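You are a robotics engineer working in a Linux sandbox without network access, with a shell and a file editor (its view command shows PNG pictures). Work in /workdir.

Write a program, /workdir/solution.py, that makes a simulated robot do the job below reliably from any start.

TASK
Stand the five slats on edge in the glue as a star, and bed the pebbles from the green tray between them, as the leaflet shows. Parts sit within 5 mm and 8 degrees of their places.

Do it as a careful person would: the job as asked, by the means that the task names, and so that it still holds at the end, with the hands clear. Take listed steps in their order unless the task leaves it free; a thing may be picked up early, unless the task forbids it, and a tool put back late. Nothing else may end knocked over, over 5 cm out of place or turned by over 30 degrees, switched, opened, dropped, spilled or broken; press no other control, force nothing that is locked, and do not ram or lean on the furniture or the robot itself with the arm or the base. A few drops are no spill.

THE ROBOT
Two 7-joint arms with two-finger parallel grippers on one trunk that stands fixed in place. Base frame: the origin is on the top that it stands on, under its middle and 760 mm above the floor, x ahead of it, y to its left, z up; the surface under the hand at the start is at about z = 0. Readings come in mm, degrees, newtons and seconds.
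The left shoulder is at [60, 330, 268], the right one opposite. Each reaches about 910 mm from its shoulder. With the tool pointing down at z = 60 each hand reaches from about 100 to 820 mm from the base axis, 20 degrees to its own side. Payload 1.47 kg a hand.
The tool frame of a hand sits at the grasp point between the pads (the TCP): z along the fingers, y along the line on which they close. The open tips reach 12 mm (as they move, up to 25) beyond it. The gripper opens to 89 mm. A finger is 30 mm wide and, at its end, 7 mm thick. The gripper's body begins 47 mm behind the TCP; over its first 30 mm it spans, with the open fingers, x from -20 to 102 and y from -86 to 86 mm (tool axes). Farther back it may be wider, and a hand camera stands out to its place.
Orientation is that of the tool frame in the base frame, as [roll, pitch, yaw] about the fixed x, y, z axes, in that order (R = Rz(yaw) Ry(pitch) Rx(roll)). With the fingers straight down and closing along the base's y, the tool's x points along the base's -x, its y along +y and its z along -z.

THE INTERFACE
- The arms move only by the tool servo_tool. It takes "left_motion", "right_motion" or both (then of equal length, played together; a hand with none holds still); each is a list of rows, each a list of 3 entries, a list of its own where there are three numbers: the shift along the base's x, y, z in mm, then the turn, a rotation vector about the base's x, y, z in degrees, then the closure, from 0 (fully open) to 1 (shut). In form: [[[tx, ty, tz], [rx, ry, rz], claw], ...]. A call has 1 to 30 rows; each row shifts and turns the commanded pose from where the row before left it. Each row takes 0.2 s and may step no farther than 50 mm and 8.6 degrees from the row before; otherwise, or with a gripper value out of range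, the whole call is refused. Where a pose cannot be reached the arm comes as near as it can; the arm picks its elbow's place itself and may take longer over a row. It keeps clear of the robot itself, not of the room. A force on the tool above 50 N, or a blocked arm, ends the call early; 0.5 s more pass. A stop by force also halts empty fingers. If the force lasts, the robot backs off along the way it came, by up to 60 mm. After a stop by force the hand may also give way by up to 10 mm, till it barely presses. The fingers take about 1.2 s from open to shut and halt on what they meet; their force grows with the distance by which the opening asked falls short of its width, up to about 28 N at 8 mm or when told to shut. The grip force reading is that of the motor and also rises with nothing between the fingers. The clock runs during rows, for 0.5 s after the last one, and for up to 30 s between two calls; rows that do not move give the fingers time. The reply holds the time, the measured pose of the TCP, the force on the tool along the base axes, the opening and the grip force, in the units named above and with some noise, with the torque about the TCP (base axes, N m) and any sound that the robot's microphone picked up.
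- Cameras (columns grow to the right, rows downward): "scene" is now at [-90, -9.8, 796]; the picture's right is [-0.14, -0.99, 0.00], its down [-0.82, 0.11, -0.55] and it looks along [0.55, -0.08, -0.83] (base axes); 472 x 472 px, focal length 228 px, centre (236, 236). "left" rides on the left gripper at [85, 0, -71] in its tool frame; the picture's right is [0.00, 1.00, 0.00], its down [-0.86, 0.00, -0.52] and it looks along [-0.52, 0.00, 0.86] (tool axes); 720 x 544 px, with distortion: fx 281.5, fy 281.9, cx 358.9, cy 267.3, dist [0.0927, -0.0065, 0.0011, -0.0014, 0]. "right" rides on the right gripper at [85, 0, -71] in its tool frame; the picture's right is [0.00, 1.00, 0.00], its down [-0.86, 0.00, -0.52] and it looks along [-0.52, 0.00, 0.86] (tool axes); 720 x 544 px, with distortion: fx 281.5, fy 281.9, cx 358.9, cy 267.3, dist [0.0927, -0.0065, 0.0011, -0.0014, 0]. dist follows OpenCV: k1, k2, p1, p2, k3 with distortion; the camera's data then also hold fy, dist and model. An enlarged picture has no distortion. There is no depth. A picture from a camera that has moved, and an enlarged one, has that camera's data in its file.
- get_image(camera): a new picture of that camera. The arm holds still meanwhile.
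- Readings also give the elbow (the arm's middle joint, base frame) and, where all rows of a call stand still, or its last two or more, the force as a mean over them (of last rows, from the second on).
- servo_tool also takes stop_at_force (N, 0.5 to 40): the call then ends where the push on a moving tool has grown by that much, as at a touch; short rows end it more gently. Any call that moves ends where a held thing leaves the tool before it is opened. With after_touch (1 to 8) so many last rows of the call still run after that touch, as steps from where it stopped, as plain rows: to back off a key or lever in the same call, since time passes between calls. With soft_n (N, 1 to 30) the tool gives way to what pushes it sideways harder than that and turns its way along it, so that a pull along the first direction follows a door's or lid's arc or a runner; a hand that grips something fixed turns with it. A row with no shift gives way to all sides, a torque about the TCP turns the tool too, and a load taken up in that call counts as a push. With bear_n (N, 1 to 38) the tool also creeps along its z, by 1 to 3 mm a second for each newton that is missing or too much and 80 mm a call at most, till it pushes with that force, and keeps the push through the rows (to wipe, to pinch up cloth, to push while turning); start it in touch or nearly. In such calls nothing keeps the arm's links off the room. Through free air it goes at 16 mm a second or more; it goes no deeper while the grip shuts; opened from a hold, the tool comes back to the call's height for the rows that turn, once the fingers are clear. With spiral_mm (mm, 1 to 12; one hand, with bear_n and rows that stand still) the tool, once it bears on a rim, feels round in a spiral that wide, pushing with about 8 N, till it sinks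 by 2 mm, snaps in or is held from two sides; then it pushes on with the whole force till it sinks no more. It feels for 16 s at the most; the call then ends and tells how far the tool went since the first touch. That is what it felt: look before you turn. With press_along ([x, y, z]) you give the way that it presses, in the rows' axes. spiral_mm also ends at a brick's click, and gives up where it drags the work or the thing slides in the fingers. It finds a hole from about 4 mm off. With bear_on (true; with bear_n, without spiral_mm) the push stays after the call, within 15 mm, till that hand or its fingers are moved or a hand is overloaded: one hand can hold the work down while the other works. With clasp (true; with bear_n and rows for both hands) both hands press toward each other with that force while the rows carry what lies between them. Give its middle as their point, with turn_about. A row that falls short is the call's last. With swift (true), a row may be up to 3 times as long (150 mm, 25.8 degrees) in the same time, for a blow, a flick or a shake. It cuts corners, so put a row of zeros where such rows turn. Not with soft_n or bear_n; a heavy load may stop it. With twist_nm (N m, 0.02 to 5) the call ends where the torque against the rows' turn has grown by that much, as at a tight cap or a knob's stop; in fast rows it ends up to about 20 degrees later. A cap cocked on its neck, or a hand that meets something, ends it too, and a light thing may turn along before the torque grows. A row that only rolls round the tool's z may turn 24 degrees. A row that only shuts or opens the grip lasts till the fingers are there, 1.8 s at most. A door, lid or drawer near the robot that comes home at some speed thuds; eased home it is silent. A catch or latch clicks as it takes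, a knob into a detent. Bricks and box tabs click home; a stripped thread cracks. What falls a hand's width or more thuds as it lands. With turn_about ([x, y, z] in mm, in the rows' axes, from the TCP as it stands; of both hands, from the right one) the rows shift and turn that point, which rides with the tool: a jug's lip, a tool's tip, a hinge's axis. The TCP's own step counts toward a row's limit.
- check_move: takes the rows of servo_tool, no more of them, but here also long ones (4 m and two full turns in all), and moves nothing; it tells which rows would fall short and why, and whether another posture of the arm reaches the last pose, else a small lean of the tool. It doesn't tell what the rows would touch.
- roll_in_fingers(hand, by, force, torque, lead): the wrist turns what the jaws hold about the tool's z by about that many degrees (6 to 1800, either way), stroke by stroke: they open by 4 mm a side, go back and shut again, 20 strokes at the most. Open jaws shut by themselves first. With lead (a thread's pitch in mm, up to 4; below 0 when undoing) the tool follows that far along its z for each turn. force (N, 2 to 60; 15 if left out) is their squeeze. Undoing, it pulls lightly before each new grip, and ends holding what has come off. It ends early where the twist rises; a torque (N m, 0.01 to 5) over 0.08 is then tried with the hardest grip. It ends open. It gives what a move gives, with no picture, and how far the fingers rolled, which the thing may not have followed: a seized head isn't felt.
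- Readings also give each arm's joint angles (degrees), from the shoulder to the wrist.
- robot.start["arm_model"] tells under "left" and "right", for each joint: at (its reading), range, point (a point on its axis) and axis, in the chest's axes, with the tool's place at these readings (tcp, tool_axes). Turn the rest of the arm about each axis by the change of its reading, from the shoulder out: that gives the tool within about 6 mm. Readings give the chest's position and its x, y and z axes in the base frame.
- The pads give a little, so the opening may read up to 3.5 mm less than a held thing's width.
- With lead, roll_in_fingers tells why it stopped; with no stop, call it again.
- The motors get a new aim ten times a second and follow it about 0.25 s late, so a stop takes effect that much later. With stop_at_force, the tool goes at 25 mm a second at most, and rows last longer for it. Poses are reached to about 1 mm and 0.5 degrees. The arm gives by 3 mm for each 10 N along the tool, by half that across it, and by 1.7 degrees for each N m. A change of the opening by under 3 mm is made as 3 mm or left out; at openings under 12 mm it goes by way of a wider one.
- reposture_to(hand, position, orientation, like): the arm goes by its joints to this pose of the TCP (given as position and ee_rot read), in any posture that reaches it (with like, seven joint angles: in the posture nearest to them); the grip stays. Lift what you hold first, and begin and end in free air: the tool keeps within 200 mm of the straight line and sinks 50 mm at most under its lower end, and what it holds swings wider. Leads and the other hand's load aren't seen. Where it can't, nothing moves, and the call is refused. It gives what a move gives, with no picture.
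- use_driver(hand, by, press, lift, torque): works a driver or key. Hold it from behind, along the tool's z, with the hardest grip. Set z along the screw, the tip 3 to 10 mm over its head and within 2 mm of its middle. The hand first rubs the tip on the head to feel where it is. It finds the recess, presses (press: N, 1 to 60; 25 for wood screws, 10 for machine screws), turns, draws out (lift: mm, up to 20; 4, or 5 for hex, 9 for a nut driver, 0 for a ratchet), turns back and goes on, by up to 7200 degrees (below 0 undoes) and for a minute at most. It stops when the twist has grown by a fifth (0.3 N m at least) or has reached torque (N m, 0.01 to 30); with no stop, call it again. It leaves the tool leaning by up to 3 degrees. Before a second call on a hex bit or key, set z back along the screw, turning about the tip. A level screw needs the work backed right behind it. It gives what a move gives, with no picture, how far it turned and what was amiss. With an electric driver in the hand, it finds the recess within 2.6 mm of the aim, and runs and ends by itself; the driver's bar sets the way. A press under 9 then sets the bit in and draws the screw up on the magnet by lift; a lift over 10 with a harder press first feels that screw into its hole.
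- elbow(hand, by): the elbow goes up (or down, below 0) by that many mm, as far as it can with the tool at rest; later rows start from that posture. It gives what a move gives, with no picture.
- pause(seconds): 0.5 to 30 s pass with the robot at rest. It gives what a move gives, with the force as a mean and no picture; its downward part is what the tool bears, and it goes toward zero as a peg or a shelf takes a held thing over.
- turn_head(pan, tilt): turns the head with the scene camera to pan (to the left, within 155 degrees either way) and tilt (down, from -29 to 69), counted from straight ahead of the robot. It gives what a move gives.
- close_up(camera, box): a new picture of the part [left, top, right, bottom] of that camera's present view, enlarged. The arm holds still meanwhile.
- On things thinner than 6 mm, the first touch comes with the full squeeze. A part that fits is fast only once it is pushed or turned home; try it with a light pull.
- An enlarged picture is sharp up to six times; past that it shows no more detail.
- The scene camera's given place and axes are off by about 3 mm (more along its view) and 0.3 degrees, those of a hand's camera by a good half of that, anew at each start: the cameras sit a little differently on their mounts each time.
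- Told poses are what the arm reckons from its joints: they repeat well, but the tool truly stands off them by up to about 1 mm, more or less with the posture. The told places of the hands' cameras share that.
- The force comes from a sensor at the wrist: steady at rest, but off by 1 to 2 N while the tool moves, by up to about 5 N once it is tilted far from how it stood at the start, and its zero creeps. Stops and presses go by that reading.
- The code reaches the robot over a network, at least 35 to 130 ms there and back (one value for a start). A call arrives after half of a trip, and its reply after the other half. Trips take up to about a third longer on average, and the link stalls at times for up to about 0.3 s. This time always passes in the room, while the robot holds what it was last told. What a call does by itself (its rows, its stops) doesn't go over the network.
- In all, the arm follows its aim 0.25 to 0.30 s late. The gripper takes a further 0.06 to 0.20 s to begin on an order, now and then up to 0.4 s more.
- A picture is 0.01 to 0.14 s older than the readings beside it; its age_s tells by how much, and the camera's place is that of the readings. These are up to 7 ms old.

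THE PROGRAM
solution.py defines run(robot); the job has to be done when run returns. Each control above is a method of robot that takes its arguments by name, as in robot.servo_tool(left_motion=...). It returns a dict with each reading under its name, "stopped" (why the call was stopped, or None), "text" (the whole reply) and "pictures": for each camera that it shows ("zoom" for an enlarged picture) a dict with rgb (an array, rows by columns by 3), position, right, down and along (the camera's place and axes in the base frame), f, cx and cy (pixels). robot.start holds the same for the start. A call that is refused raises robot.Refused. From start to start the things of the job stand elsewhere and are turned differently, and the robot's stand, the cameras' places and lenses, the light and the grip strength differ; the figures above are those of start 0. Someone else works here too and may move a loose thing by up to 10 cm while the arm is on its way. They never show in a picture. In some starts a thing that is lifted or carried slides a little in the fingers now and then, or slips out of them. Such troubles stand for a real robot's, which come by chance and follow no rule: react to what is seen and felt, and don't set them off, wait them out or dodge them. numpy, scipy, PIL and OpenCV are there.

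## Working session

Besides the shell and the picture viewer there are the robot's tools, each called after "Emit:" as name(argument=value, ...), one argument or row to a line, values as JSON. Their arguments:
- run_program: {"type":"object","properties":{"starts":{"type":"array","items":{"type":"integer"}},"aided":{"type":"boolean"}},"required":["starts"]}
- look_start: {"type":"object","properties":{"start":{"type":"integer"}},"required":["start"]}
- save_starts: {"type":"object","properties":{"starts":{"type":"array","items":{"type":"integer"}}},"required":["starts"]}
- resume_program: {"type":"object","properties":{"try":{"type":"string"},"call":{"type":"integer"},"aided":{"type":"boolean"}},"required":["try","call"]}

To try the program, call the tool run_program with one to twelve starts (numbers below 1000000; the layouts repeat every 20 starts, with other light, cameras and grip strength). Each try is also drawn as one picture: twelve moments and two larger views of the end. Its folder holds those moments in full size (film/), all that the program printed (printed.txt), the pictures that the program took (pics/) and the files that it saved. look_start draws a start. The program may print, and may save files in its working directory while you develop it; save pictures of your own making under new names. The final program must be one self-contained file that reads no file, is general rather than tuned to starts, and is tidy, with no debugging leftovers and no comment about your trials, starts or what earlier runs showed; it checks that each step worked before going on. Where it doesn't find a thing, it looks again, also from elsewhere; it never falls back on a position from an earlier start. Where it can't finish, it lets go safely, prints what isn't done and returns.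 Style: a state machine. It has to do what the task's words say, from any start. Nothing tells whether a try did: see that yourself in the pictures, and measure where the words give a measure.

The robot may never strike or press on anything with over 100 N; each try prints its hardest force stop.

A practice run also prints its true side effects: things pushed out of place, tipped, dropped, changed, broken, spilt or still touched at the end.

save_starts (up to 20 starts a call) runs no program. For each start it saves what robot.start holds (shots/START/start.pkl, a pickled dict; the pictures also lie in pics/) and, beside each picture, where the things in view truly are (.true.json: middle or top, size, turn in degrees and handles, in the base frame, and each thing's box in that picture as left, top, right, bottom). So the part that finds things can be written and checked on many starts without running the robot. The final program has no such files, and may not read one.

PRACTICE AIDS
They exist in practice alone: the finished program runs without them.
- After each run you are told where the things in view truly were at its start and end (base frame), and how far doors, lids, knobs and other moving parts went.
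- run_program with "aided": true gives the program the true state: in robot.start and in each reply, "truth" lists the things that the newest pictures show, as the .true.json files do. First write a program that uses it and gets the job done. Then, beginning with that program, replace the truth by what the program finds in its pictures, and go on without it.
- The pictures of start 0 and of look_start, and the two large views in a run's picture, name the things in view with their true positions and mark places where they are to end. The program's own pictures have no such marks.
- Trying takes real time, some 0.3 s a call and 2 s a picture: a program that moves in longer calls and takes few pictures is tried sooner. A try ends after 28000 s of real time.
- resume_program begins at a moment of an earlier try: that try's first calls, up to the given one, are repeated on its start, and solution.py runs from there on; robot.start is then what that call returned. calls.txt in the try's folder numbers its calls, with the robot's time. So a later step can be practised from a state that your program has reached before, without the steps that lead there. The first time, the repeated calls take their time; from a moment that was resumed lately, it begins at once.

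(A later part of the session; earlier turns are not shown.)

```bash
cd /workdir && sed -n 1130,1490p core.py; cat dev.py mk.py sv.sh
```

```text
        parts = [part for part in self.on_board + self.off_board if part not in without]
        return Surroundings(parts, self.board, self.rack, self.tray, self.mishaps)

    def goals_for(self, part, place, around):
        """Free poses close to a place, with what it costs to be that far off it."""
        pose = compose(self.board, place.pose)
        steps, flips = ((0.6, 1.2), (0, 180)) if place.kind == "slat" else ((1.1, 2.2, 3.1), (0,))
        outline, goals = replace(part, pose=pose).outline(), []
        for nudge in [np.zeros(2)] + [step * heading(angle) for step in steps for angle in range(0, 360, 30)]:
            shift = turned(place.ease, self.board[2]) + nudge
            room = around.room(outline + shift, GLUE_Z + 8).min()
            if room > (0 if place.kind == "slat" else 1) and np.linalg.norm(shift) < 3.15:
                cost = 0.3 * nudge @ nudge + max(0.0, 2.2 - room) ** 2
                goals += [(*(pose[:2] + shift), pose[2] + flip, cost) for flip in flips]
        return goals

    def lies_wrong(self, part):
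        """Whether it leans or lies on its side, or on its back while there is hope of turning it over."""
        return not part.exact or not part.upright and self.tips < MOST_TIPS

    def move_to_place(self, part, grasps, around):
        """The best way straight to an open place, or None."""
        moves = []
        for place in () if self.lies_wrong(part) else self.open_places:
            if place.kind == part.kind and place.part in (None, self.part):
                move = best_move(self.arm, grasps, self.goals_for(part, place, around), GLUE_Z, around)
                moves.append(move and replace(move, place=place))
                if move and (move.cost < 2 or part.kind == "slat"):
                    break
        return cheapest(moves)

    def move_aside(self, part, grasps, around):
        """The best way to a free spot: in the tray, or in front of the board for slats and pebbles to be tipped."""
        if part.kind == "slat":
            goals = [(*to_world(self.board, (x, 0)), self.board[2] + yaw, -x / 20)
                     for x in (-128, -160, -192) for yaw in (90, -90)]
            goals = [goal for goal in goals if around.distances(np.array([goal[:2]]), 0.0)[0] > 20]
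            return best_move(self.arm, grasps, goals, TABLE_Z, around)
        lengthwise = [grasp for grasp in grasps if np.linalg.norm(grasp.pose[:2]) < 6
                      and abs(wrap(grasp.pose[2] - 90 - 180 * self.tips)) < 25]
        if self.lies_wrong(part) and lengthwise:
            grasp = min(lengthwise, key=lambda grasp: grasp.cost)
            goal = np.append(to_world(self.board, TIP_SPOT), TIP_YAW - grasp.pose[2])
            return Move(grasp.cost, grasp, goal, TABLE_Z, tipped=True)
        spots = to_world(self.tray, grid((0, 0), TRAY_HALF - (70, 70), 4.0).reshape(-1, 2))
        spot = spots[around.distances(spots, GLUE_Z + 1).argmax()]
        goals = [(*spot, part.pose[2] + turn, abs(turn) / 200) for turn in range(-135, 181, 45)]
        return best_move(self.arm, grasps, goals, TRAY_Z, around)

    def make_room(self):
        """The neighbour to take away so that the fingers get at the part, or None."""
        def rank(other):
            still_stuck = not usable_grasps(self.arm, self.part, self.surroundings(self.part, other))
            return still_stuck, other.kind == "slat", other.gap(self.part)

        return min((other for other in self.on_board + self.off_board
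                    if other is not self.part and other.gap(self.part) < 20
                    and usable_grasps(self.arm, other, self.surroundings(other))), key=rank, default=None)

    def doubt_neighbours(self):
        """Counts a try for a place that is blocked, and has the parts round it judged strictly again."""
        for blocked in self.open_places[:1]:
            blocked.tries += 2
            for place in self.places:
                place.done = place.done and apart(place.pose, blocked.pose) > 60

    # ---- handling

    def tool_over(self, pose):
        return compose(pose, self.move.grasp.pose)

    def tool_height(self, floor):
        return floor + self.move.grasp.lift + TIP_REACH

    def check_hold(self):
        if not self.arm.holds():
            raise Trouble(f"the {self.part.kind} part has left the fingers")
        if self.move.place is not None and abs(self.arm.opening - self.held_width) > 2:
            raise Trouble(f"the {self.part.kind} part has turned in the fingers")

    def lower(self, tool, z):
        """Lowers the held part till it rests. Tells how far above z that is."""
        for depth, step, force in ((-3, 2.5, 2.5), (3, 0.6, 1.5), (10, 1.0, 1.5)):
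            if self.arm.sink(tool, z - depth, step, force):
                break
        return self.arm.pose[2] - z

    def lean_down(self, z, tilt, opening=None):
        """Brings the pads' ends to this height over the goal, with the hand leaning."""
        arm = self.arm
        end = np.append(self.move.goal[:2], z) - orientation(TIP_YAW, tilt) @ (3.0, 0.0, TIP_REACH - 4)
        arm.travel(*end[:2], CARRY_Z, TIP_YAW, tilt, opening=opening)
        if not arm.follow(arm.line(arm.pose, np.r_[end, arm.pose[3:]], 3.0), stop_at_force=3.0):
            arm.rise(arm.pose[2] + 1.5)

    def let_go(self):
        self.arm.grip(self.arm.opening + 2 * RELEASE_GAP + 1)
        self.held_width = None
        self.arm.rise(CARRY_Z)

    # ---- states

    def prepare(self):
        """Tunes both hands' cameras on the bare glue."""
        for side in ("right", "left"):
            self.use(side)
            glue = self.locate_board().colours(at_height(grid(self.board, (80, 60), 3.0, self.board[2]), GLUE_Z))
            self.arm.white = self.arm.white * np.median(glue, (0, 1))
        self.prepared = True
        return State.REVIEW

    def review(self):
        """Measures the board and all on it, and settles which places come next."""
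        self.take_stock(self.locate_board())
        todo = [place for place in self.places if not place.done and place.tries < MOST_TRIES]
        if not todo and not self.inspected:
            self.inspected = True
            self.on_board = [replace(part, exact=False) for part in self.on_board]
            return State.REVIEW
        if not todo or self.picks >= MOST_PICKS:
            return State.FINISH
        settled = [place.part for place in self.places if place not in todo]
        self.strays = [part for part in self.on_board if part not in settled]
        self.open_places = [place for place in todo if place.step == todo[0].step]
        return State.FIND

    def find(self):
        """Chooses the part: one that lies amiss on the board, else one from the stock."""
        self.part = min(self.strays, key=lambda part: part.kind == "slat", default=None)
        kind = (self.part or self.open_places[0]).kind
        if self.use("left" if kind == "slat" else "right"):
            self.locate_board()
        if self.part is not None:
            return State.PLAN
        for view, centre, half in self.stock_views(kind):
            found = (find_slats(view, centre, half, self.floor_at) if kind == "slat" else
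                     find_pebbles(view, centre, half, self.floor_at, slats=self.on_board))
            found = [part for part in found if part.floor != GLUE_Z]
            self.off_board = found + [part for part in self.off_board if box_distance(part.pose[:2] - centre, half) > 0]
            choices = [part for part in found if part.kind == kind]
            for part in sorted(choices, key=lambda part: (part.fit < 0.7, apart(part.pose, self.board))):
                seen = self.look_closely(part)
                if seen is not None and seen.floor != GLUE_Z:
                    self.off_board = [other for other in self.off_board if other.gap(seen) > -3 and other is not part]
                    self.off_board.append(seen)
                    self.part = seen
                    return State.PLAN
        self.open_places[0].tries += 4
        raise Trouble(f"no {kind} part is to be found")

    def plan(self):
        """Settles the grasp and the goal. A part that cannot go straight to a place is set aside first."""
        part, around = self.part, self.surroundings(self.part)
        grasps = usable_grasps(self.arm, part, around)
        flat_slat = part.kind == "slat" and not part.upright
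        if flat_slat and part.floor == TABLE_Z and (not grasps or self.misses % 3 == 2):
            return State.DRAG
        hemmed_in = not grasps or self.misses % 4 == 3 and part.kind != "slat"
        neighbour = self.make_room() if hemmed_in else None
        if neighbour is not None:
            part, around = neighbour, self.surroundings(neighbour)
            self.part, self.open_places, grasps = part, [], usable_grasps(self.arm, part, around)
        elif not grasps:
            self.open_places[0].tries += 2
            raise Trouble(f"the fingers have no room at the {part.kind} part")
        if part.kind == "slat" and not part.upright:
            grasp = min(grasps, key=lambda grasp: grasp.cost)
            self.move = Move(grasp.cost, grasp, part.pose, part.floor)
            return State.PICK
        wanted = part.floor != GLUE_Z and self.open_places and not self.lies_wrong(part)
        self.move = self.move_to_place(part, grasps, around)
        if self.move is None or self.move.cost > 4 and part.kind != "slat":
            aside = self.move_aside(part, grasps, around)
            if aside and (self.move or wanted):
                moved = replace(part, pose=aside.goal, floor=aside.floor)
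                onward = self.move_to_place(moved, usable_grasps(self.arm, moved, around), around)
                aside = onward and replace(aside, cost=aside.cost + onward.cost + 1.5)
            self.move = cheapest([self.move, aside])
        if self.move is None:
            self.doubt_neighbours()
            raise Trouble(f"there is no room to set the {part.kind} part down")
        return State.PICK

    def pick(self):
        arm, part, grasp = self.arm, self.part, self.move.grasp
        tool = self.tool_over(part.pose)
        arm.travel(*tool[:2], CARRY_Z, tool[2], opening=grasp.width + 2 * grasp.gap)
        if part.kind == "slat":
            seen = fit_slat(arm.look(part.pose, (66, 24), part.floor + part.height, part.pose[2]), part, 4.0)
        else:
            fit = fit_pebble if part.traced is None else trace_pebble
            seen = fit(arm.look(part.pose, (22, 22), part.floor + 8), part.kind, part.pose, part.floor)
        least, reach = (0.5, 4.5) if part.kind == "slat" else (0.1, 2.8)
        if seen.fit > least and apart(seen.pose, part.pose) < reach:
            part.pose = seen.pose if part.kind == "slat" else part.pose
        elif self.doubted is None or apart(self.doubted, part.pose) > 2.5:
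            self.doubted = part.pose
            raise Trouble(f"the {part.kind} part does not show where it was")
        tool, z = self.tool_over(part.pose), self.tool_height(part.floor)
        arm.travel(*tool[:2], CARRY_Z, tool[2])
        self.mishaps.append(tool)
        self.misses += 1
        if arm.sink(tool, z + 14, 4.0, 2.5) or arm.sink(tool, z, 3.0, 2.5):
            if arm.pose[2] > z + 4:
                raise Trouble(f"a finger met something beside the {part.kind} part")
            arm.rise(arm.pose[2] + 1)
        arm.grip(0.0)
        if not arm.holds() or abs(arm.opening + 1 - grasp.width) > (4 if part.exact else 14):
            raise Trouble(f"the fingers closed to {arm.opening} mm on a width of {grasp.width:.1f} mm")
        self.mishaps.pop()
        self.picks += 1
        self.misses, self.balked, self.held_width = 0, False, arm.opening
        self.on_board = [other for other in self.on_board if other is not part]
        self.off_board = [other for other in self.off_board if other is not part]
        arm.rise(CARRY_Z)
        self.check_hold()
        return State.STAND_UP if part.kind == "slat" and not part.upright else State.CARRY

    def drag(self):
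        """Draws a slat that lies flat between rack and board into the open, under the shut fingertips."""
        arm, slat = self.arm, self.part
        goal = way_out(arm, slat, self.surroundings(slat))
        yaw = wrap(slat.pose[2], 180)
        self.picks += 1
        self.misses = 0
        self.leads.append((slat.kind, goal[:2]))
        arm.travel(*slat.pose[:2], CARRY_Z, yaw, opening=0.0)
        if not arm.sink((*slat.pose[:2], yaw), slat.height + TIP_REACH - 4, 2.5, 2.5):
            raise Trouble("the fingertips did not meet the slat")
        arm.follow(arm.line(arm.pose, np.r_[goal[:2], arm.pose[2:]], 2.5), bear_n=4.0)
        arm.rise(CARRY_Z)
        return State.REVIEW

    def stand_up(self):
        """Passes a slat that was taken flat to the other hand, which takes it by its faces."""
        giver, taker, grasp = self.arm, self.other_arm, self.move.grasp
        middle = np.array(HANDOVER)
        offsets = abs(grasp.pose[0]), abs(grasp.pose[0]) - 64
        depths = TIP_REACH + grasp.lift - SLAT_THICKNESS / 2, TIP_REACH + 10 - SLAT_HEIGHT / 2 + 45
        turns = (180.0, 0.0, 45.0 * giver.sign), (0.0, 0.0, 45.0 * giver.sign)
        for arm, offset, depth, turn, opening in zip((giver, taker), offsets, depths, turns, (None, 34.0)):
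            position = middle + (offset, 0, 0) - depth * orientation(*turn)[:, 2]
            arm.travel(*position, *turn, opening=opening, step=25.0)
            arm.travel(*position, *turn)
            self.check_hold()
        if taker.reach(45.0, 3.0, stop_at_force=3.0):
            taker.grip(0.0, soft_n=3.0)
        if not taker.holds() or taker.opening > SLAT_THICKNESS + 3:
            taker.grip(34.0)
            taker.reach(-45.0, 6.0)
            raise Trouble("the second hand took no hold of the slat")
        giver.grip(SLAT_HEIGHT + 14)
        self.arm, self.held_width = taker, taker.opening
        self.part = replace(self.part, upright=True)
        self.move.grasp = Grasp(np.array([offsets[1], 0.0, 0.0]), SLAT_THICKNESS, 10.0, 6.0, 0.0)
        giver.reach(-45.0, 6.0)
        giver.park()
        taker.unwind()
        return State.RECOVER

    def carry(self):
        """Takes the part over its goal, and makes sure that the board is still there."""
        tool = self.tool_over(self.move.goal)
        self.arm.travel(*tool[:2], CARRY_Z, tool[2], step=25.0)
        self.check_hold()
        if self.move.place is not None:
            goal = relative(self.board, self.move.goal)
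            board = register(self.arm.look(), self.board, [part for part in self.on_board if part.kind == "slat"])
            if board is None:
                self.locate_board()
                self.move.goal = compose(self.board, goal)
            else:
                self.move.goal[:2] += 0.7 * (to_world(board, goal[:2]) - self.move.goal[:2])
        tool = self.tool_over(self.move.goal)
        self.arm.travel(*tool[:2], CARRY_Z, tool[2], step=25.0)
        return State.TIP_OVER if self.move.tipped else State.SET_DOWN

    def set_down(self):
        part, move = self.part, self.move
        tool = self.tool_over(move.goal)
        above = self.lower(tool, self.tool_height(move.floor))
        self.check_hold()
        if move.place is not None:
            move.place.tries += 1
            self.tips = 0
            if above > 6:
                self.mishaps.append(tool)
                raise Trouble(f"the {part.kind} part came to rest {above:.0f} mm above the glue")
        if move.floor == GLUE_Z:
            self.on_board.append(Part(part.kind, move.goal, GLUE_Z))
        else:
            self.off_board.append(replace(part, pose=move.goal, floor=move.floor))
            if above > 8 and not self.balked:
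                self.balked = True
                raise Trouble(f"the {part.kind} part came to rest on something as it was set aside")
            if move.floor != TRAY_Z:
                self.leads.append((part.kind, move.goal[:2]))
        self.let_go()
        return State.REVIEW

    def tip_over(self):
        """Rolls a pebble about its length: lets it go leaning, after a hold that leans the other way if it is flat."""
        arm, part = self.arm, self.part
        self.tips += 1
        self.leads.append((part.kind, self.move.goal[:2]))
        if part.traced is None:
            self.lower(self.tool_over(self.move.goal), self.tool_height(TABLE_Z))
            self.let_go()
            self.lean_down(10.5, TIP_TILTS[0], self.move.grasp.width + 12)
            arm.grip(0.0)
            self.held_width = arm.opening
            self.check_hold()
            arm.rise(CARRY_Z)
        self.lean_down(21.0, TIP_TILTS[1])
        self.let_go()
        arm.travel(*arm.pose[:2], CARRY_Z, TIP_YAW)
        return State.REVIEW

    def recover(self):
        """Gets the hand clear, and has what it holds set aside."""
        if not self.prepared:
            return State.PREPARE
        if self.held_width is not None and not self.arm.holds():
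            self.held_width = None
            self.leads.append((self.part.kind, self.arm.pose[:2].copy()))
        if self.held_width is None and self.arm.pose[2] < CARRY_Z - 15:
            self.arm.grip(max(self.arm.asked, self.arm.opening + 4))
        self.arm.rise(CARRY_Z)
        for arm in self.arms.values():
            if arm.stuck:
                arm.unwind()
        self.other_arm.park()
        if self.held_width is None:
            return State.REVIEW
        aside = self.move_aside(self.part, [self.move.grasp], self.surroundings(self.part))
        self.move = aside or Move(0.0, self.move.grasp, self.part.pose, self.part.floor)
        return State.CARRY

    def finish(self):
        missing = [place for place in self.places if not place.done]
        for place in missing:
            print(f"Not done: the {place.kind} part at {place.pose[:2].round().tolist()} on the board.")
        if not missing:
            print("The star is complete.")
        if self.held_width is not None and self.recover() is State.CARRY:
            self.carry()
            self.lower(self.tool_over(self.move.goal), self.tool_height(self.move.floor))
            self.let_go()
        for arm in self.arms.values():
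            arm.park()
        return State.END


def run(robot):
    Job(robot).run()


# ======================= development logging
import time as _time, pickle as _pickle
_T={'t':None,'n':0}
def _things(r):
    t=r.get('truth',[]); return t['things'] if isinstance(t,dict) else t
def _f(a,n=1): return np.round(np.asarray(a,float),n).tolist()
def _near(p,kind=None):
    T=[t for t in (_T['t'] or []) if 'yaw' in t and 'centre' in t] ; T=[t for t in T if kind is None or ('slat' in t['name'])==(kind=='slat')]
    if not T: return ''
    t=min(T,key=lambda t:apart(t['centre'],p))
    yaw=t['yaw']+(90 if kind=='slat' else 0)
    return f"[truth d {_f(np.array(t['centre'][:2])-p[:2])} z {t['centre'][2]} dyaw {wrap(yaw-p[2],180 if kind=='slat' else 360):.0f} tilt {t.get('tilt')}]"
class _Spy:
    def __init__(s,r): s.r=r; s.start=r.start; s.Refused=r.Refused; s.k=0
    def __getattr__(s,name):
        f=getattr(s.r,name)
        def g(**kw):
            if s.k>2200: raise SystemExit('too many calls')
            r=f(**kw); s.k+=1; _T['k']=s.k
            if r.get('pictures'): _T['n']+=1
            if 'truth' in r:
                new=_things(r)
                if new: _T['t']=new
            if 'time' in r: _T['time']=r['time']
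            st=r.get('stopped')
            if st and 'as much as was asked' not in st: _log('   STOP',st)
            for l in r.get('text','').split('\n'):
                if 'sound' in l or 'hear' in l or 'short' in l: _log('   TEXT',l[:200])
            if r.get('pictures'): _T['last']=r
            return r
        return g
_LOG=open('log.txt','w')
def _log(*a): print(*a,file=_LOG,flush=True)
_print=print
def print(*a,**k):
    _print(*a,**k)
    if 'file' not in k: _print('!!',*a,file=_LOG,flush=True)
_VS=[]
def _ctx():
    j=_T.get('job')
    if j is None: return None
    pk=lambda p: None if p is None else dict(kind=p.kind,pose=p.pose.copy(),floor=p.floor,upright=p.upright,exact=p.exact,traced=p.traced)
    return dict(board=j.board,tray=j.tray,part=pk(j.part),grasp=None if j.move is None else dict(vars(j.move.grasp)),goal=j.move and j.move.goal,on_board=[pk(p) for p in j.on_board],holding=j.held_width)
_view=Arm.view
def _v(s,pic):
    v=_view(s,pic); _VS.append(dict(n=_T['n'],call=_T.get('k'),state=_T.get('state'),side=s.side,position=v.position.copy(),white=np.array(s.white),pose=s.pose.copy(),rotation=s.rotation.copy(),opening=s.opening,truth=_T['t'],given=np.array(pic['position']),ctx=_ctx())); return v
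Arm.view=_v
def _wrapstate(name):
    f=getattr(Job,name)
    def g(s):
        _T['state']=name; t0=_time.process_time(); r=None
        try:
            r=f(s); return r
        finally:
            h=f"{_T.get('k')} t{_T.get('time',0):.0f} p{_T['n']} {name} ({_time.process_time()-t0:.1f})"; a=s.arm
            if name=='review':
                _log(h,'board',_f(s.board,2),'white',_f(a.white,0),'n',len(s.on_board))
                for p in s.strays if r is State.FIND else []: _log('       STRAY',p.kind,_f(relative(s.board,p.pose)),bool(p.upright),bool(p.exact),'%.2f'%p.fit,_near(p.pose,p.kind))
                for p in s.places:
                    if p.part is not None and (s.move and p is s.move.place or r is State.FINISH or not p.done):
                        d=relative(s.board,p.part.pose)-p.pose; d[2]=wrap(d[2],180 if p.kind=='slat' else 360)
                        _log('      ',p.kind,_f(p.pose),'err',_f(d),'%.1f'%np.hypot(*d[:2]),'up',p.part.upright,'ex',p.part.exact,_near(p.part.pose,p.kind))
            elif name=='find' and r: _log(h,s.part.kind,_f(s.part.pose),s.part.floor,s.part.upright,'of',len(s.off_board),_near(s.part.pose,s.part.kind))
            elif name=='plan' and r is State.PICK:
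                m=s.move; g_=m.grasp; tool=compose(m.goal,g_.pose)
                _log(h,s.part.kind,'grasp',_f(g_.pose),'w %.1f'%g_.width,g_.lift,g_.gap,'cost %.1f'%m.cost,'to',_f(m.place.pose) if m.place else 'TIP' if m.tipped else 'ASIDE','shift',_f(relative(s.board,m.goal)[:2]-m.place.pose[:2]) if m.place else _f(m.goal),'room %.1f'%s.surroundings(s.part).finger_room(tool,g_.width+2.6,m.floor+g_.lift))
            elif name in('pick','carry','set_down','recover','stand_up','tip_over','drag'): _log(h,_f(a.pose),'op',a.opening,'j',_f(a.reading[a.side+'_joint angles'],0),'el',_f(a.reading[a.side+'_elbow'],0),_f(s.part.pose) if name=='pick' else '')
            else: _log(h)
    setattr(Job,name,g)
for _s in State:
    if _s is not State.END: _wrapstate(_s.name.lower())
_sink=Arm.sink
def _sk(s,tool,z,step,force):
    r=_sink(s,tool,z,step,force); _log('      sink to %.1f'%z,r,'z %.1f'%s.pose[2],'off',_f([*(s.pose[:2]-tool[:2]),wrap(s.pose[3]-tool[2])]),'F',s.reading[s.side+'_force'],'op',s.opening); return r
Arm.sink=_sk
_reg=register
def register(view,board,slats):
    r=_reg(view,board,slats); _log('      register',None if r is None else _f(r-board,2)); return r
_fp=fit_pebble
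def fit_pebble(view,kind,centre,floor):
    r=_fp(view,kind,centre,floor)
    if view.position[2]<230: _log('      pebble',kind,None if r is None else (_f(r.pose),bool(r.upright),bool(r.exact),round(float(r.fit),2)),_near(centre if r is None else r.pose,kind))
    return r
_tp=trace_pebble
def trace_pebble(view,kind,centre,floor):
    r=_tp(view,kind,centre,floor)
    if view.position[2]<230: _log('      traced',kind,_f(r.pose),'fit %.2f'%r.fit,'r %.1f %.1f'%(r.radii.min(),r.radii.max()),_near(r.pose,kind))
    return r
_cal=Arm.calibrate
def _c(s,b): _cal(s,b); _log('      mount',s.side,_f(s.mount_error,2),'bias',_f(s.camera_bias))
Arm.calibrate=_c
_carry=Job.carry
def _ca(s):
    k=_T['carries']=_T.get('carries',0)+1
    if k in DROPS: _T['drop']=DROPS[k]
    return _carry(s)
Job.carry=_ca
_play=Arm.play
def _pl(s,steps,opening=None,**kw):
    f=_T.pop('drop',None)
    if f is None: return _play(s,steps,opening,**kw)
    k=int(f*(len(steps)-1)); steps=list(steps)+[np.zeros((2,3))]*max(0,min(30-len(steps),k+6-len(steps)))
    rows=[[list(map(float,a)),list(map(float,b)),float(1-(s.opening+8)/FULL_OPENING) if k<=i<k+3 else 1.0] for i,(a,b) in enumerate(steps)]
    _log('   FORCED DROP row',k,'of',len(rows))
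    s.take_reading(s.robot.servo_tool(**{s.side+'_motion':rows}))
Arm.play=_pl
_wo=way_out
def way_out(arm,slat,around):
    t0=_time.process_time(); r=_wo(arm,slat,around); _log('      way_out',_f(slat.pose),_f(r),'%.1fs'%(_time.process_time()-t0)); return r
_lc=Job.look_closely
def _lcl(s,part):
    r=_lc(s,part)
    if DROPS.get('flip') and r is not None and r.kind!='slat' and r.floor==TRAY_Z and s.tips==0 and not _T.get('flipped')==sum(p.done for p in s.places):
        _T['flipped']=sum(p.done for p in s.places); r.upright=False; r.pose[2]*=1; _log('   PRETEND FLIPPED'); s.tips=-1-int(_T['flipped'])%2
    return r
Job.look_closely=_lcl
def run(robot):
    spy=_Spy(robot)
    if DROPS.get('rand'):
        rng=np.random.default_rng(int(robot.start['pictures']['left']['rgb'].sum())%100000)
        DROPS[int(rng.integers(1,6))]=float(rng.uniform(0.05,1.0))
        for k in rng.choice(np.arange(8,27),DROPS['rand'],replace=False): DROPS[int(k)]=float(rng.uniform(0.05,1.0))
        _log('DROPS',DROPS)
    if RESUME:
        a,b=spy.get_image(camera='left'),spy.get_image(camera='right')
        spy.start=dict(spy.pause(seconds=0.5),pictures={**a['pictures'],**b['pictures']})
    j=_T['job']=Job(spy)
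    if RESUME:
        for side,(m,w) in RESUME['arms'].items(): j.arms[side].mount_error=np.array(m); j.arms[side].white=np.array(w)
        j.board=np.array(RESUME['board']); j.prepared=True
        def prep():
            for arm in j.arms.values():
                if arm.pose[2]<60: arm.grip(arm.opening+4)
                arm.rise(CARRY_Z)
            j.use(RESUME['side']); return State.REVIEW
        j.prepare=prep
    if STOP_AT:
        rv=j.review
        def review():
            r=rv()
            return State.END if r is State.FIND and j.open_places[0].step>=STOP_AT and not j.strays else r
        j.review=review
    try: j.run()
    finally: _pickle.dump(_VS,open('views.pkl','wb'))
import sys,re,glob,pickle
# usage: python mk.py [resume=RUN:side] [drops={..}] [stop=N]
a=dict(x.split('=',1) for x in sys.argv[1:]); R=None
if 'resume' in a:
    run,side=a['resume'].split(':'); d=glob.glob(f'/workdir/runs/{run}*')[0]; log=open(d+'/log.txt').read()
    vs=pickle.load(open(d+'/views.pkl','rb'))
    R=dict(side=side,board=[float(x) for x in vs[-1]['ctx']['board']],arms={})
    for s in('left','right'):
        w=[v['white'] for v in vs if v['side']==s and v['state']!='prepare']
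        R['arms'][s]=(eval(re.search(r'mount %s (\[.*?\])'%s,log).group(1)),[float(x) for x in (w[-1] if w else [v['white'] for v in vs if v['side']==s][-1])])
open('/workdir/solution.py','w').write(open('/workdir/core.py').read()+f"\nRESUME={R!r}\nDROPS={a.get('drops','{}')}\nSTOP_AT={a.get('stop',0)}\n"+open('/workdir/dev.py').read())
grep -v "sink\|register\|mount\|  pebble\|  traced" $1 | sed -E 's/\[truth d/[t/; s/up True ex True//; s/ tilt 0//; s/ el \[[^]]*\]//; s/ white \[[^]]*\]//; s/\.0([],])/\1/g; s/ t[0-9]+ p[0-9]+//; s/ \([0-9.]+\)//; s/out of reach, approached as far as the arm can//' | cut -c1-190
```

```bash
cd /workdir && ls runs | tail -12; sh sv.sh runs/028_start64/log.txt | sed -n '/PRETEND/,$p' | head -90
```

```text
023_start45
023_start47
024_start24
024_start45
024_start50
024_start53
024_start57
024_start62
025_start57
026_start62
027_start53
028_start64
   PRETEND FLIPPED
148 find red [503.5, -252.8, -5.5] 4.0 False of 14 [t [0.5, -1.2] z 13.0 dyaw 0]
148 plan red grasp [-0.4, -0.1, 100] w 28.9 4.5 4.0 cost 0.1 to TIP shift [190.6, 60.6, 170] room 49.2
156 pick [503.3, -253.1, 76.3, 94.1, 0.2, 0.1] op 27.3 j [28, 11, -18, 132, 5, 38, 92] [503.5, -252.8, -5.5]
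158 carry [191.2, 60.9, 76.2, 270.1, -0.1, -0.1] op 27.3 j [55, 4, 16, 140, -2, 36, -17] 
175 tip_over [190.4, 39.1, 75.9, 269.8, 0.3, -0.3] op 30.8 j [78, 1, -8, 145, 1, 34, -20] 
177 review board [358.26, -45.25, 1.37] n 5
181 find red [182, 68.9, 32] 0.0 True of 14 [t [-0, -0.9] z 12.0 dyaw -173 tilt 85]
181 plan red grasp [0.1, -0, 270] w 28.8 4.5 4.0 cost 0.0 to TIP shift [190.7, 60.8, 0] room 49.3
189 pick [182.1, 69.3, 77, 301.9, 0.1, -0.3] op 28.1 j [60, 5, 13, 139, -2, 36, -48] [182, 68.9, 32]
191 carry [190.7, 61.2, 76.3, 270.1, 0, 0] op 28.1 j [60, 4, 11, 140, -2, 36, -18] 
198 tip_over [190.2, 38.9, 76.3, 270.3, 0.1, 0.1] op 31.6 j [77, 1, -6, 145, 0, 34, -20] 
204 review board [348.4, -45.46, 1.45] n 5
208 find red [188, 58.3, 165.4] 0.0 False of 14 [t [0, -1.3] z 9.0 dyaw -2 tilt 176]
208 plan red grasp [-0.4, -0.1, 100] w 28.9 4.5 4.0 cost 0.1 to TIP shift [180.7, 60.3, 170] room 48.9
216 pick [188.3, 58.6, 76.4, 265.8, 0, 0] op 27.7 j [58, 4, 14, 141, -2, 36, -13] [188, 58.3, 165.4]
218 carry [180.8, 60.3, 75.8, 269.9, 0, 0] op 27.7 j [58, 4, 14, 141, -2, 36, -16] 
235 tip_over [180, 38.5, 76.2, 270.2, -0.2, 0.1] op 31.2 j [76, 0, -4, 145, -0, 35, -18] 
237 review board [348.57, -45.57, 1.42] n 5
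241 find red [186.7, 77.9, -179.9] 0.0 False of 14 [t [0.3, -0.9] z 9.0 dyaw -2 tilt 176]
241 plan red grasp [-0.4, -0.1, 280] w 28.9 4.5 4.0 cost 0.1 to TIP shift [180.9, 60.3, -10] room 49.6
249 pick [186.8, 78, 75.9, 100.1, 0, 0.1] op 27.7 j [46, 8, 26, 137, -6, 36, 157] [186.7, 77.9, -179.9]
251 carry [180.5, 60.1, 76.1, 269.9, 0.1, -0.2] op 27.7 j [32, 5, 40, 141, -5, 36, -14] 
   STOP stopped in row 8 (right hand): the arm was blocked (forearm on something outside); the commanded pose is now the measured one
268 tip_over [181.4, 39.3, 76.4, 270, 0, 0] op 31.6 j [-17, 25, 88, 143, -38, 43, 10] 
271 review board [348.29, -45.63, 1.4] n 5
276 find red [182.3, 60.8, 176] 0.0 True of 14 [t [0.7, 0.2] z 12.0 dyaw -175 tilt 85]
276 plan red grasp [-0.1, 0, 90] w 28.8 4.5 4.0 cost 0.0 to TIP shift [180.7, 60.3, 180] room 49.2
278 pick [182.8, 60.8, 75.3, 266, -0.2, -0] op 36.7 j [-51, -7, 125, 140, 10, 36, -21] [182.3, 60.8, 176]
!! PICK: the red part does not show where it was
279 recover [182.5, 60.5, 76.1, 266, -0.2, -0] op 36.7 j [-51, -7, 124, 140, 10, 36, -20] 
281 review board [348.35, -45.63, 1.34] n 5
286 find red [182.1, 60.7, 176] 0.0 True of 14 [t [0.9, 0.3] z 12.0 dyaw -175 tilt 85]
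286 plan red grasp [-0, 0, 90] w 28.8 4.5 4.0 cost 0.0 to TIP shift [180.8, 60.5, 180] room 49.2
294 pick [183, 60.5, 75.7, 266, 0.1, 0.2] op 27.7 j [-49, -7, 122, 141, 10, 36, -21] [182.1, 60.7, 176]
296 carry [181.4, 60.8, 76.1, 270.2, 0.1, 0.2] op 27.7 j [-49, -7, 122, 141, 10, 36, -25] 
303 tip_over [180, 38.5, 76.7, 269.9, 0, 0.3] op 31.6 j [-88, 0, 160, 145, -0, 35, -18] 
305 review board [348.33, -45.6, 1.5] n 5
321 find red [449.9, -401.8, 4.3] 4.0 True of 13 [t [0.1, -1.2] z 13.0 dyaw -0]
321 plan red grasp [-0.4, 0.1, 260] w 28.9 4.5 4.0 cost 3.2 to ASIDE shift [450.2, -361.9, 4.3] room 14.4
329 pick [449.4, -402.4, 76, 264.1, -0.1, -0.3] op 27.7 j [-96, 26, 85, 141, -40, 44, -66] [449.9, -401.8, 4.3]
331 carry [450, -361.5, 75.7, 264, 0.1, 0.1] op 27.7 j [-93, 25, 86, 142, -38, 43, -61] 
336 set_down [449.1, -361.6, 75.7, 264, 0.1, -0.3] op 31.2 j [-92, 24, 86, 142, -37, 43, -61] 
339 review board [348.39, -45.6, 1.4] n 5
344 find red [449.6, -360.9, 3.8] 4.0 True of 13 [t [0.4, -1.1] z 13.0 dyaw 0]
344 plan red grasp [12, -0.5, 180] w 24.1 4.5 4.0 cost 1.7 to [42.6, 0, 0] shift [0.6, 0.9] room 1.0
352 pick [461.7, -361.3, 76.7, 184.2, -0.1, -0.1] op 23.8 j [27, 3, -31, 142, 3, 36, -11] [449.6, -360.9, 3.8]
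355 carry [403.5, -43.7, 76.3, 181, -0.2, 0.4] op 23.8 j [53, 10, -13, 132, 3, 38, 36] 
360 set_down [403.2, -43.3, 76.1, 181.4, -0.2, -0.1] op 27.3 j [52, 10, -12, 133, 4, 38, 36] 
364 review board [348.33, -45.6, 1.51] n 6
       red [42.6, 0, 0] err [0.9, 2, -0.5] 2.2  [t [0.3, -1.6] z 17.0 dyaw -0]
381 find
!! FIND: no red part is to be found
381 recover [230.6, -423.8, 222.2, 240, 20.4, -0.2] op 88.9 j [8, -81, -43, 160, -24, 87, -65] 
384 review board [348.21, -45.53, 1.47] n 6
       red [42.6, 0, 0] err [0.9, 2, -0.5] 2.2  [t [0.3, -1.6] z 17.0 dyaw 0]
401 find
!! FIND: no red part is to be found
401 recover [231.2, -423.7, 221.7, 240, 20.4, -0.1] op 88.9 j [8, -81, -43, 160, -24, 87, -65] 
404 review board [348.26, -45.53, 1.51] n 6
       red [42.6, 0, 0] err [0.8, 2, -0.5] 2.2  [t [0.4, -1.6] z 17.0 dyaw 0]
   PRETEND FLIPPED
409 find tan [396.5, -200.4, 4.6] 4.0 False of 14 [t [-0.5, -0.6] z 12.0 dyaw -1]
409 plan tan grasp [-0.4, -0, 275] w 28.9 4.5 4.0 cost 0.1 to TIP shift [180.4, 60.1, -5] room 49.5
417 pick [395.9, -200.3, 75.4, 279.7, 0.1, 0] op 28.1 j [50, -5, -29, 151, -4, 34, -76] [396.5, -200.4, 4.6]
419 carry [180.1, 60.1, 76.3, 269.8, -0.2, 0.1] op 27.7 j [70, 4, 2, 141, -1, 36, -16] 
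436 tip_over [180.8, 39, 76.1, 270.1, 0.1, 0.1] op 30.8 j [77, 0, -5, 145, -0, 34, -18] 
438 review board [348.23, -45.76, 1.39] n 6
442 find tan [168, 59, 132] 0.0 True of 14 [t [-0, -0] z 8.0 dyaw -180 tilt 177]
442 plan tan grasp [0.3, -0, 90] w 28.4 4.5 4.0 cost 0.0 to TIP shift [180.6, 60.2, 180] room 49.7
450 pick [167.6, 58.9, 76.6, 221.9, 0.2, 0.1] op 28.1 j [52, 3, 22, 142, -2, 35, 34] [168, 59, 132]
452 carry [180.4, 60.9, 75.6, 270.4, 0.2, -0.3] op 28.1 j [48, 4, 24, 141, -2, 35, -16] 
   STOP stopped in row 9 (right hand): the arm was blocked (forearm on something outside); the commanded pose is now the measured one
459 tip_over [179.8, 38.1, 76.6, 269.9, 0.1, -0.1] op 32.0 j [-18, 29, 88, 143, -43, 45, 14] 
462 review board [348.16, -45.5, 1.46] n 6
472 find tan [395.5, -301.8, -10.1] 4.0 True of 13 [t [-0.5, -0.2] z 12.0 dyaw 0]
472 plan tan grasp [-0.4, 7, 90] w 28.8 4.5 4.0 cost 0.3 to [75.2, 19.8, -110] shift [0, 0] room 1.9
480 pick [396.3, -295.4, 76.4, 79.7, 0.2, 0] op 28.1 j [-138, 11, 142, 155, -12, 34, 115] [395.5, -301.8, -10.1]
484 carry [429.6, -25.4, 75.9, 341.5, 0.1, 0] op 28.1 j [-112, -17, 151, 126, 12, 40, -131] 
489 set_down [428.9, -26.5, 75.2, 341.5, 0.1, -0] op 31.6 j [-110, -17, 149, 126, 14, 40, -132] 
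494 review board [348.21, -45.33, 1.45] n 7
       tan [75.2, 19.8, -110] err [-0.5, 0.2, -0.1] 0.5  [t [0.6, -0.6] z 17.0 dyaw -0]
   PRETEND FLIPPED
499 find tan [509.3, -349.4, -9.8] 4.0 False of 12 [t [-0.3, 0.4] z 12.0 dyaw -0]
499 plan tan grasp [-0.4, -0.1, 100] w 28.9 4.5 1.8 cost 1.7 to TIP shift [180.5, 60.5, 170] room 48.9
507 pick [508.7, -349.5, 76.4, 89.9, -0.1, 0] op 27.7 j [-139, -14, 136, 132, 16, 39, 76] [509.3, -349.4, -9.8]
509 carry [181, 59.5, 76.3, 269.9, -0.1, -0.1] op 27.7 j [-83, -4, 156, 141, 3, 36, -19] 
526 tip_over [180.2, 39, 76.1, 270, -0.3, 0] op 31.2 j [-86, -0, 158, 145, 0, 35, -18] 
528 review board [348.15, -45.88, 1.53] n 7
533 find tan [179.2, 46, 92] 0.0 True of 12 [t [0.8, -0] z 8.0 dyaw -180 tilt 177]
```

```bash
cd /workdir && cp core.py tmp/core_028.py && grep -h "STRAY\| find " runs/02[0-4]_*/log.txt | grep -v slat | grep -o "\(STRAY\|find\)[^a-z]*[a-z]* .*tilt [0-9]*" | grep -v "tilt 0$" | awk '{k=($1=="STRAY")?$2:$3; print $1,k,$NF}' | sort | uniq -c | sort -k3,3 -k4n | head -60; grep -c "has left the fingers" runs/02[0-4]_*/log.txt; cat runs/028_start64/calls.txt | sed -n 140,150p | cut -c1-150
```

```text
      1 find black 64
      1 find black 92
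      1 find black 94
      1 find black 128
      1 find black 130
      5 STRAY black 177
     17 find black 177
      2 find grey 1
      1 find grey 108
      1 find grey 109
      1 find grey 177
      2 find red 89
      5 STRAY red 176
     19 find red 176
      1 find tan 1
      1 find tan 2
      2 find tan 36
      7 find tan 89
      2 find tan 116
      2 find tan 125
      1 find tan 142
      2 find tan 146
     49 find tan 177
runs/020_start12/log.txt:0
runs/020_start14/log.txt:0
runs/020_start15/log.txt:0
runs/020_start16/log.txt:0
runs/020_start17/log.txt:0
runs/020_start18/log.txt:0
runs/020_start20/log.txt:0
runs/020_start21/log.txt:0
runs/022_start24/log.txt:3
runs/022_start29/log.txt:3
runs/022_start31/log.txt:3
runs/022_start33/log.txt:3
runs/022_start36/log.txt:2
runs/022_start39/log.txt:2
runs/023_start24/log.txt:3
runs/023_start29/log.txt:3
runs/023_start36/log.txt:3
runs/023_start42/log.txt:3
runs/023_start45/log.txt:3
runs/023_start47/log.txt:3
runs/024_start24/log.txt:3
runs/024_start45/log.txt:3
runs/024_start50/log.txt:3
runs/024_start53/log.txt:3
runs/024_start57/log.txt:1
runs/024_start62/log.txt:1
140 251.9 s close_up
141 253.4 s elbow
142 256.4 s servo_tool
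143 256.5 s get_image
144 257.4 s elbow
145 259.2 s servo_tool
146 259.3 s close_up
147 262.8 s servo_tool
148 262.9 s close_up
149 266.7 s servo_tool
150 266.7 s close_up
```

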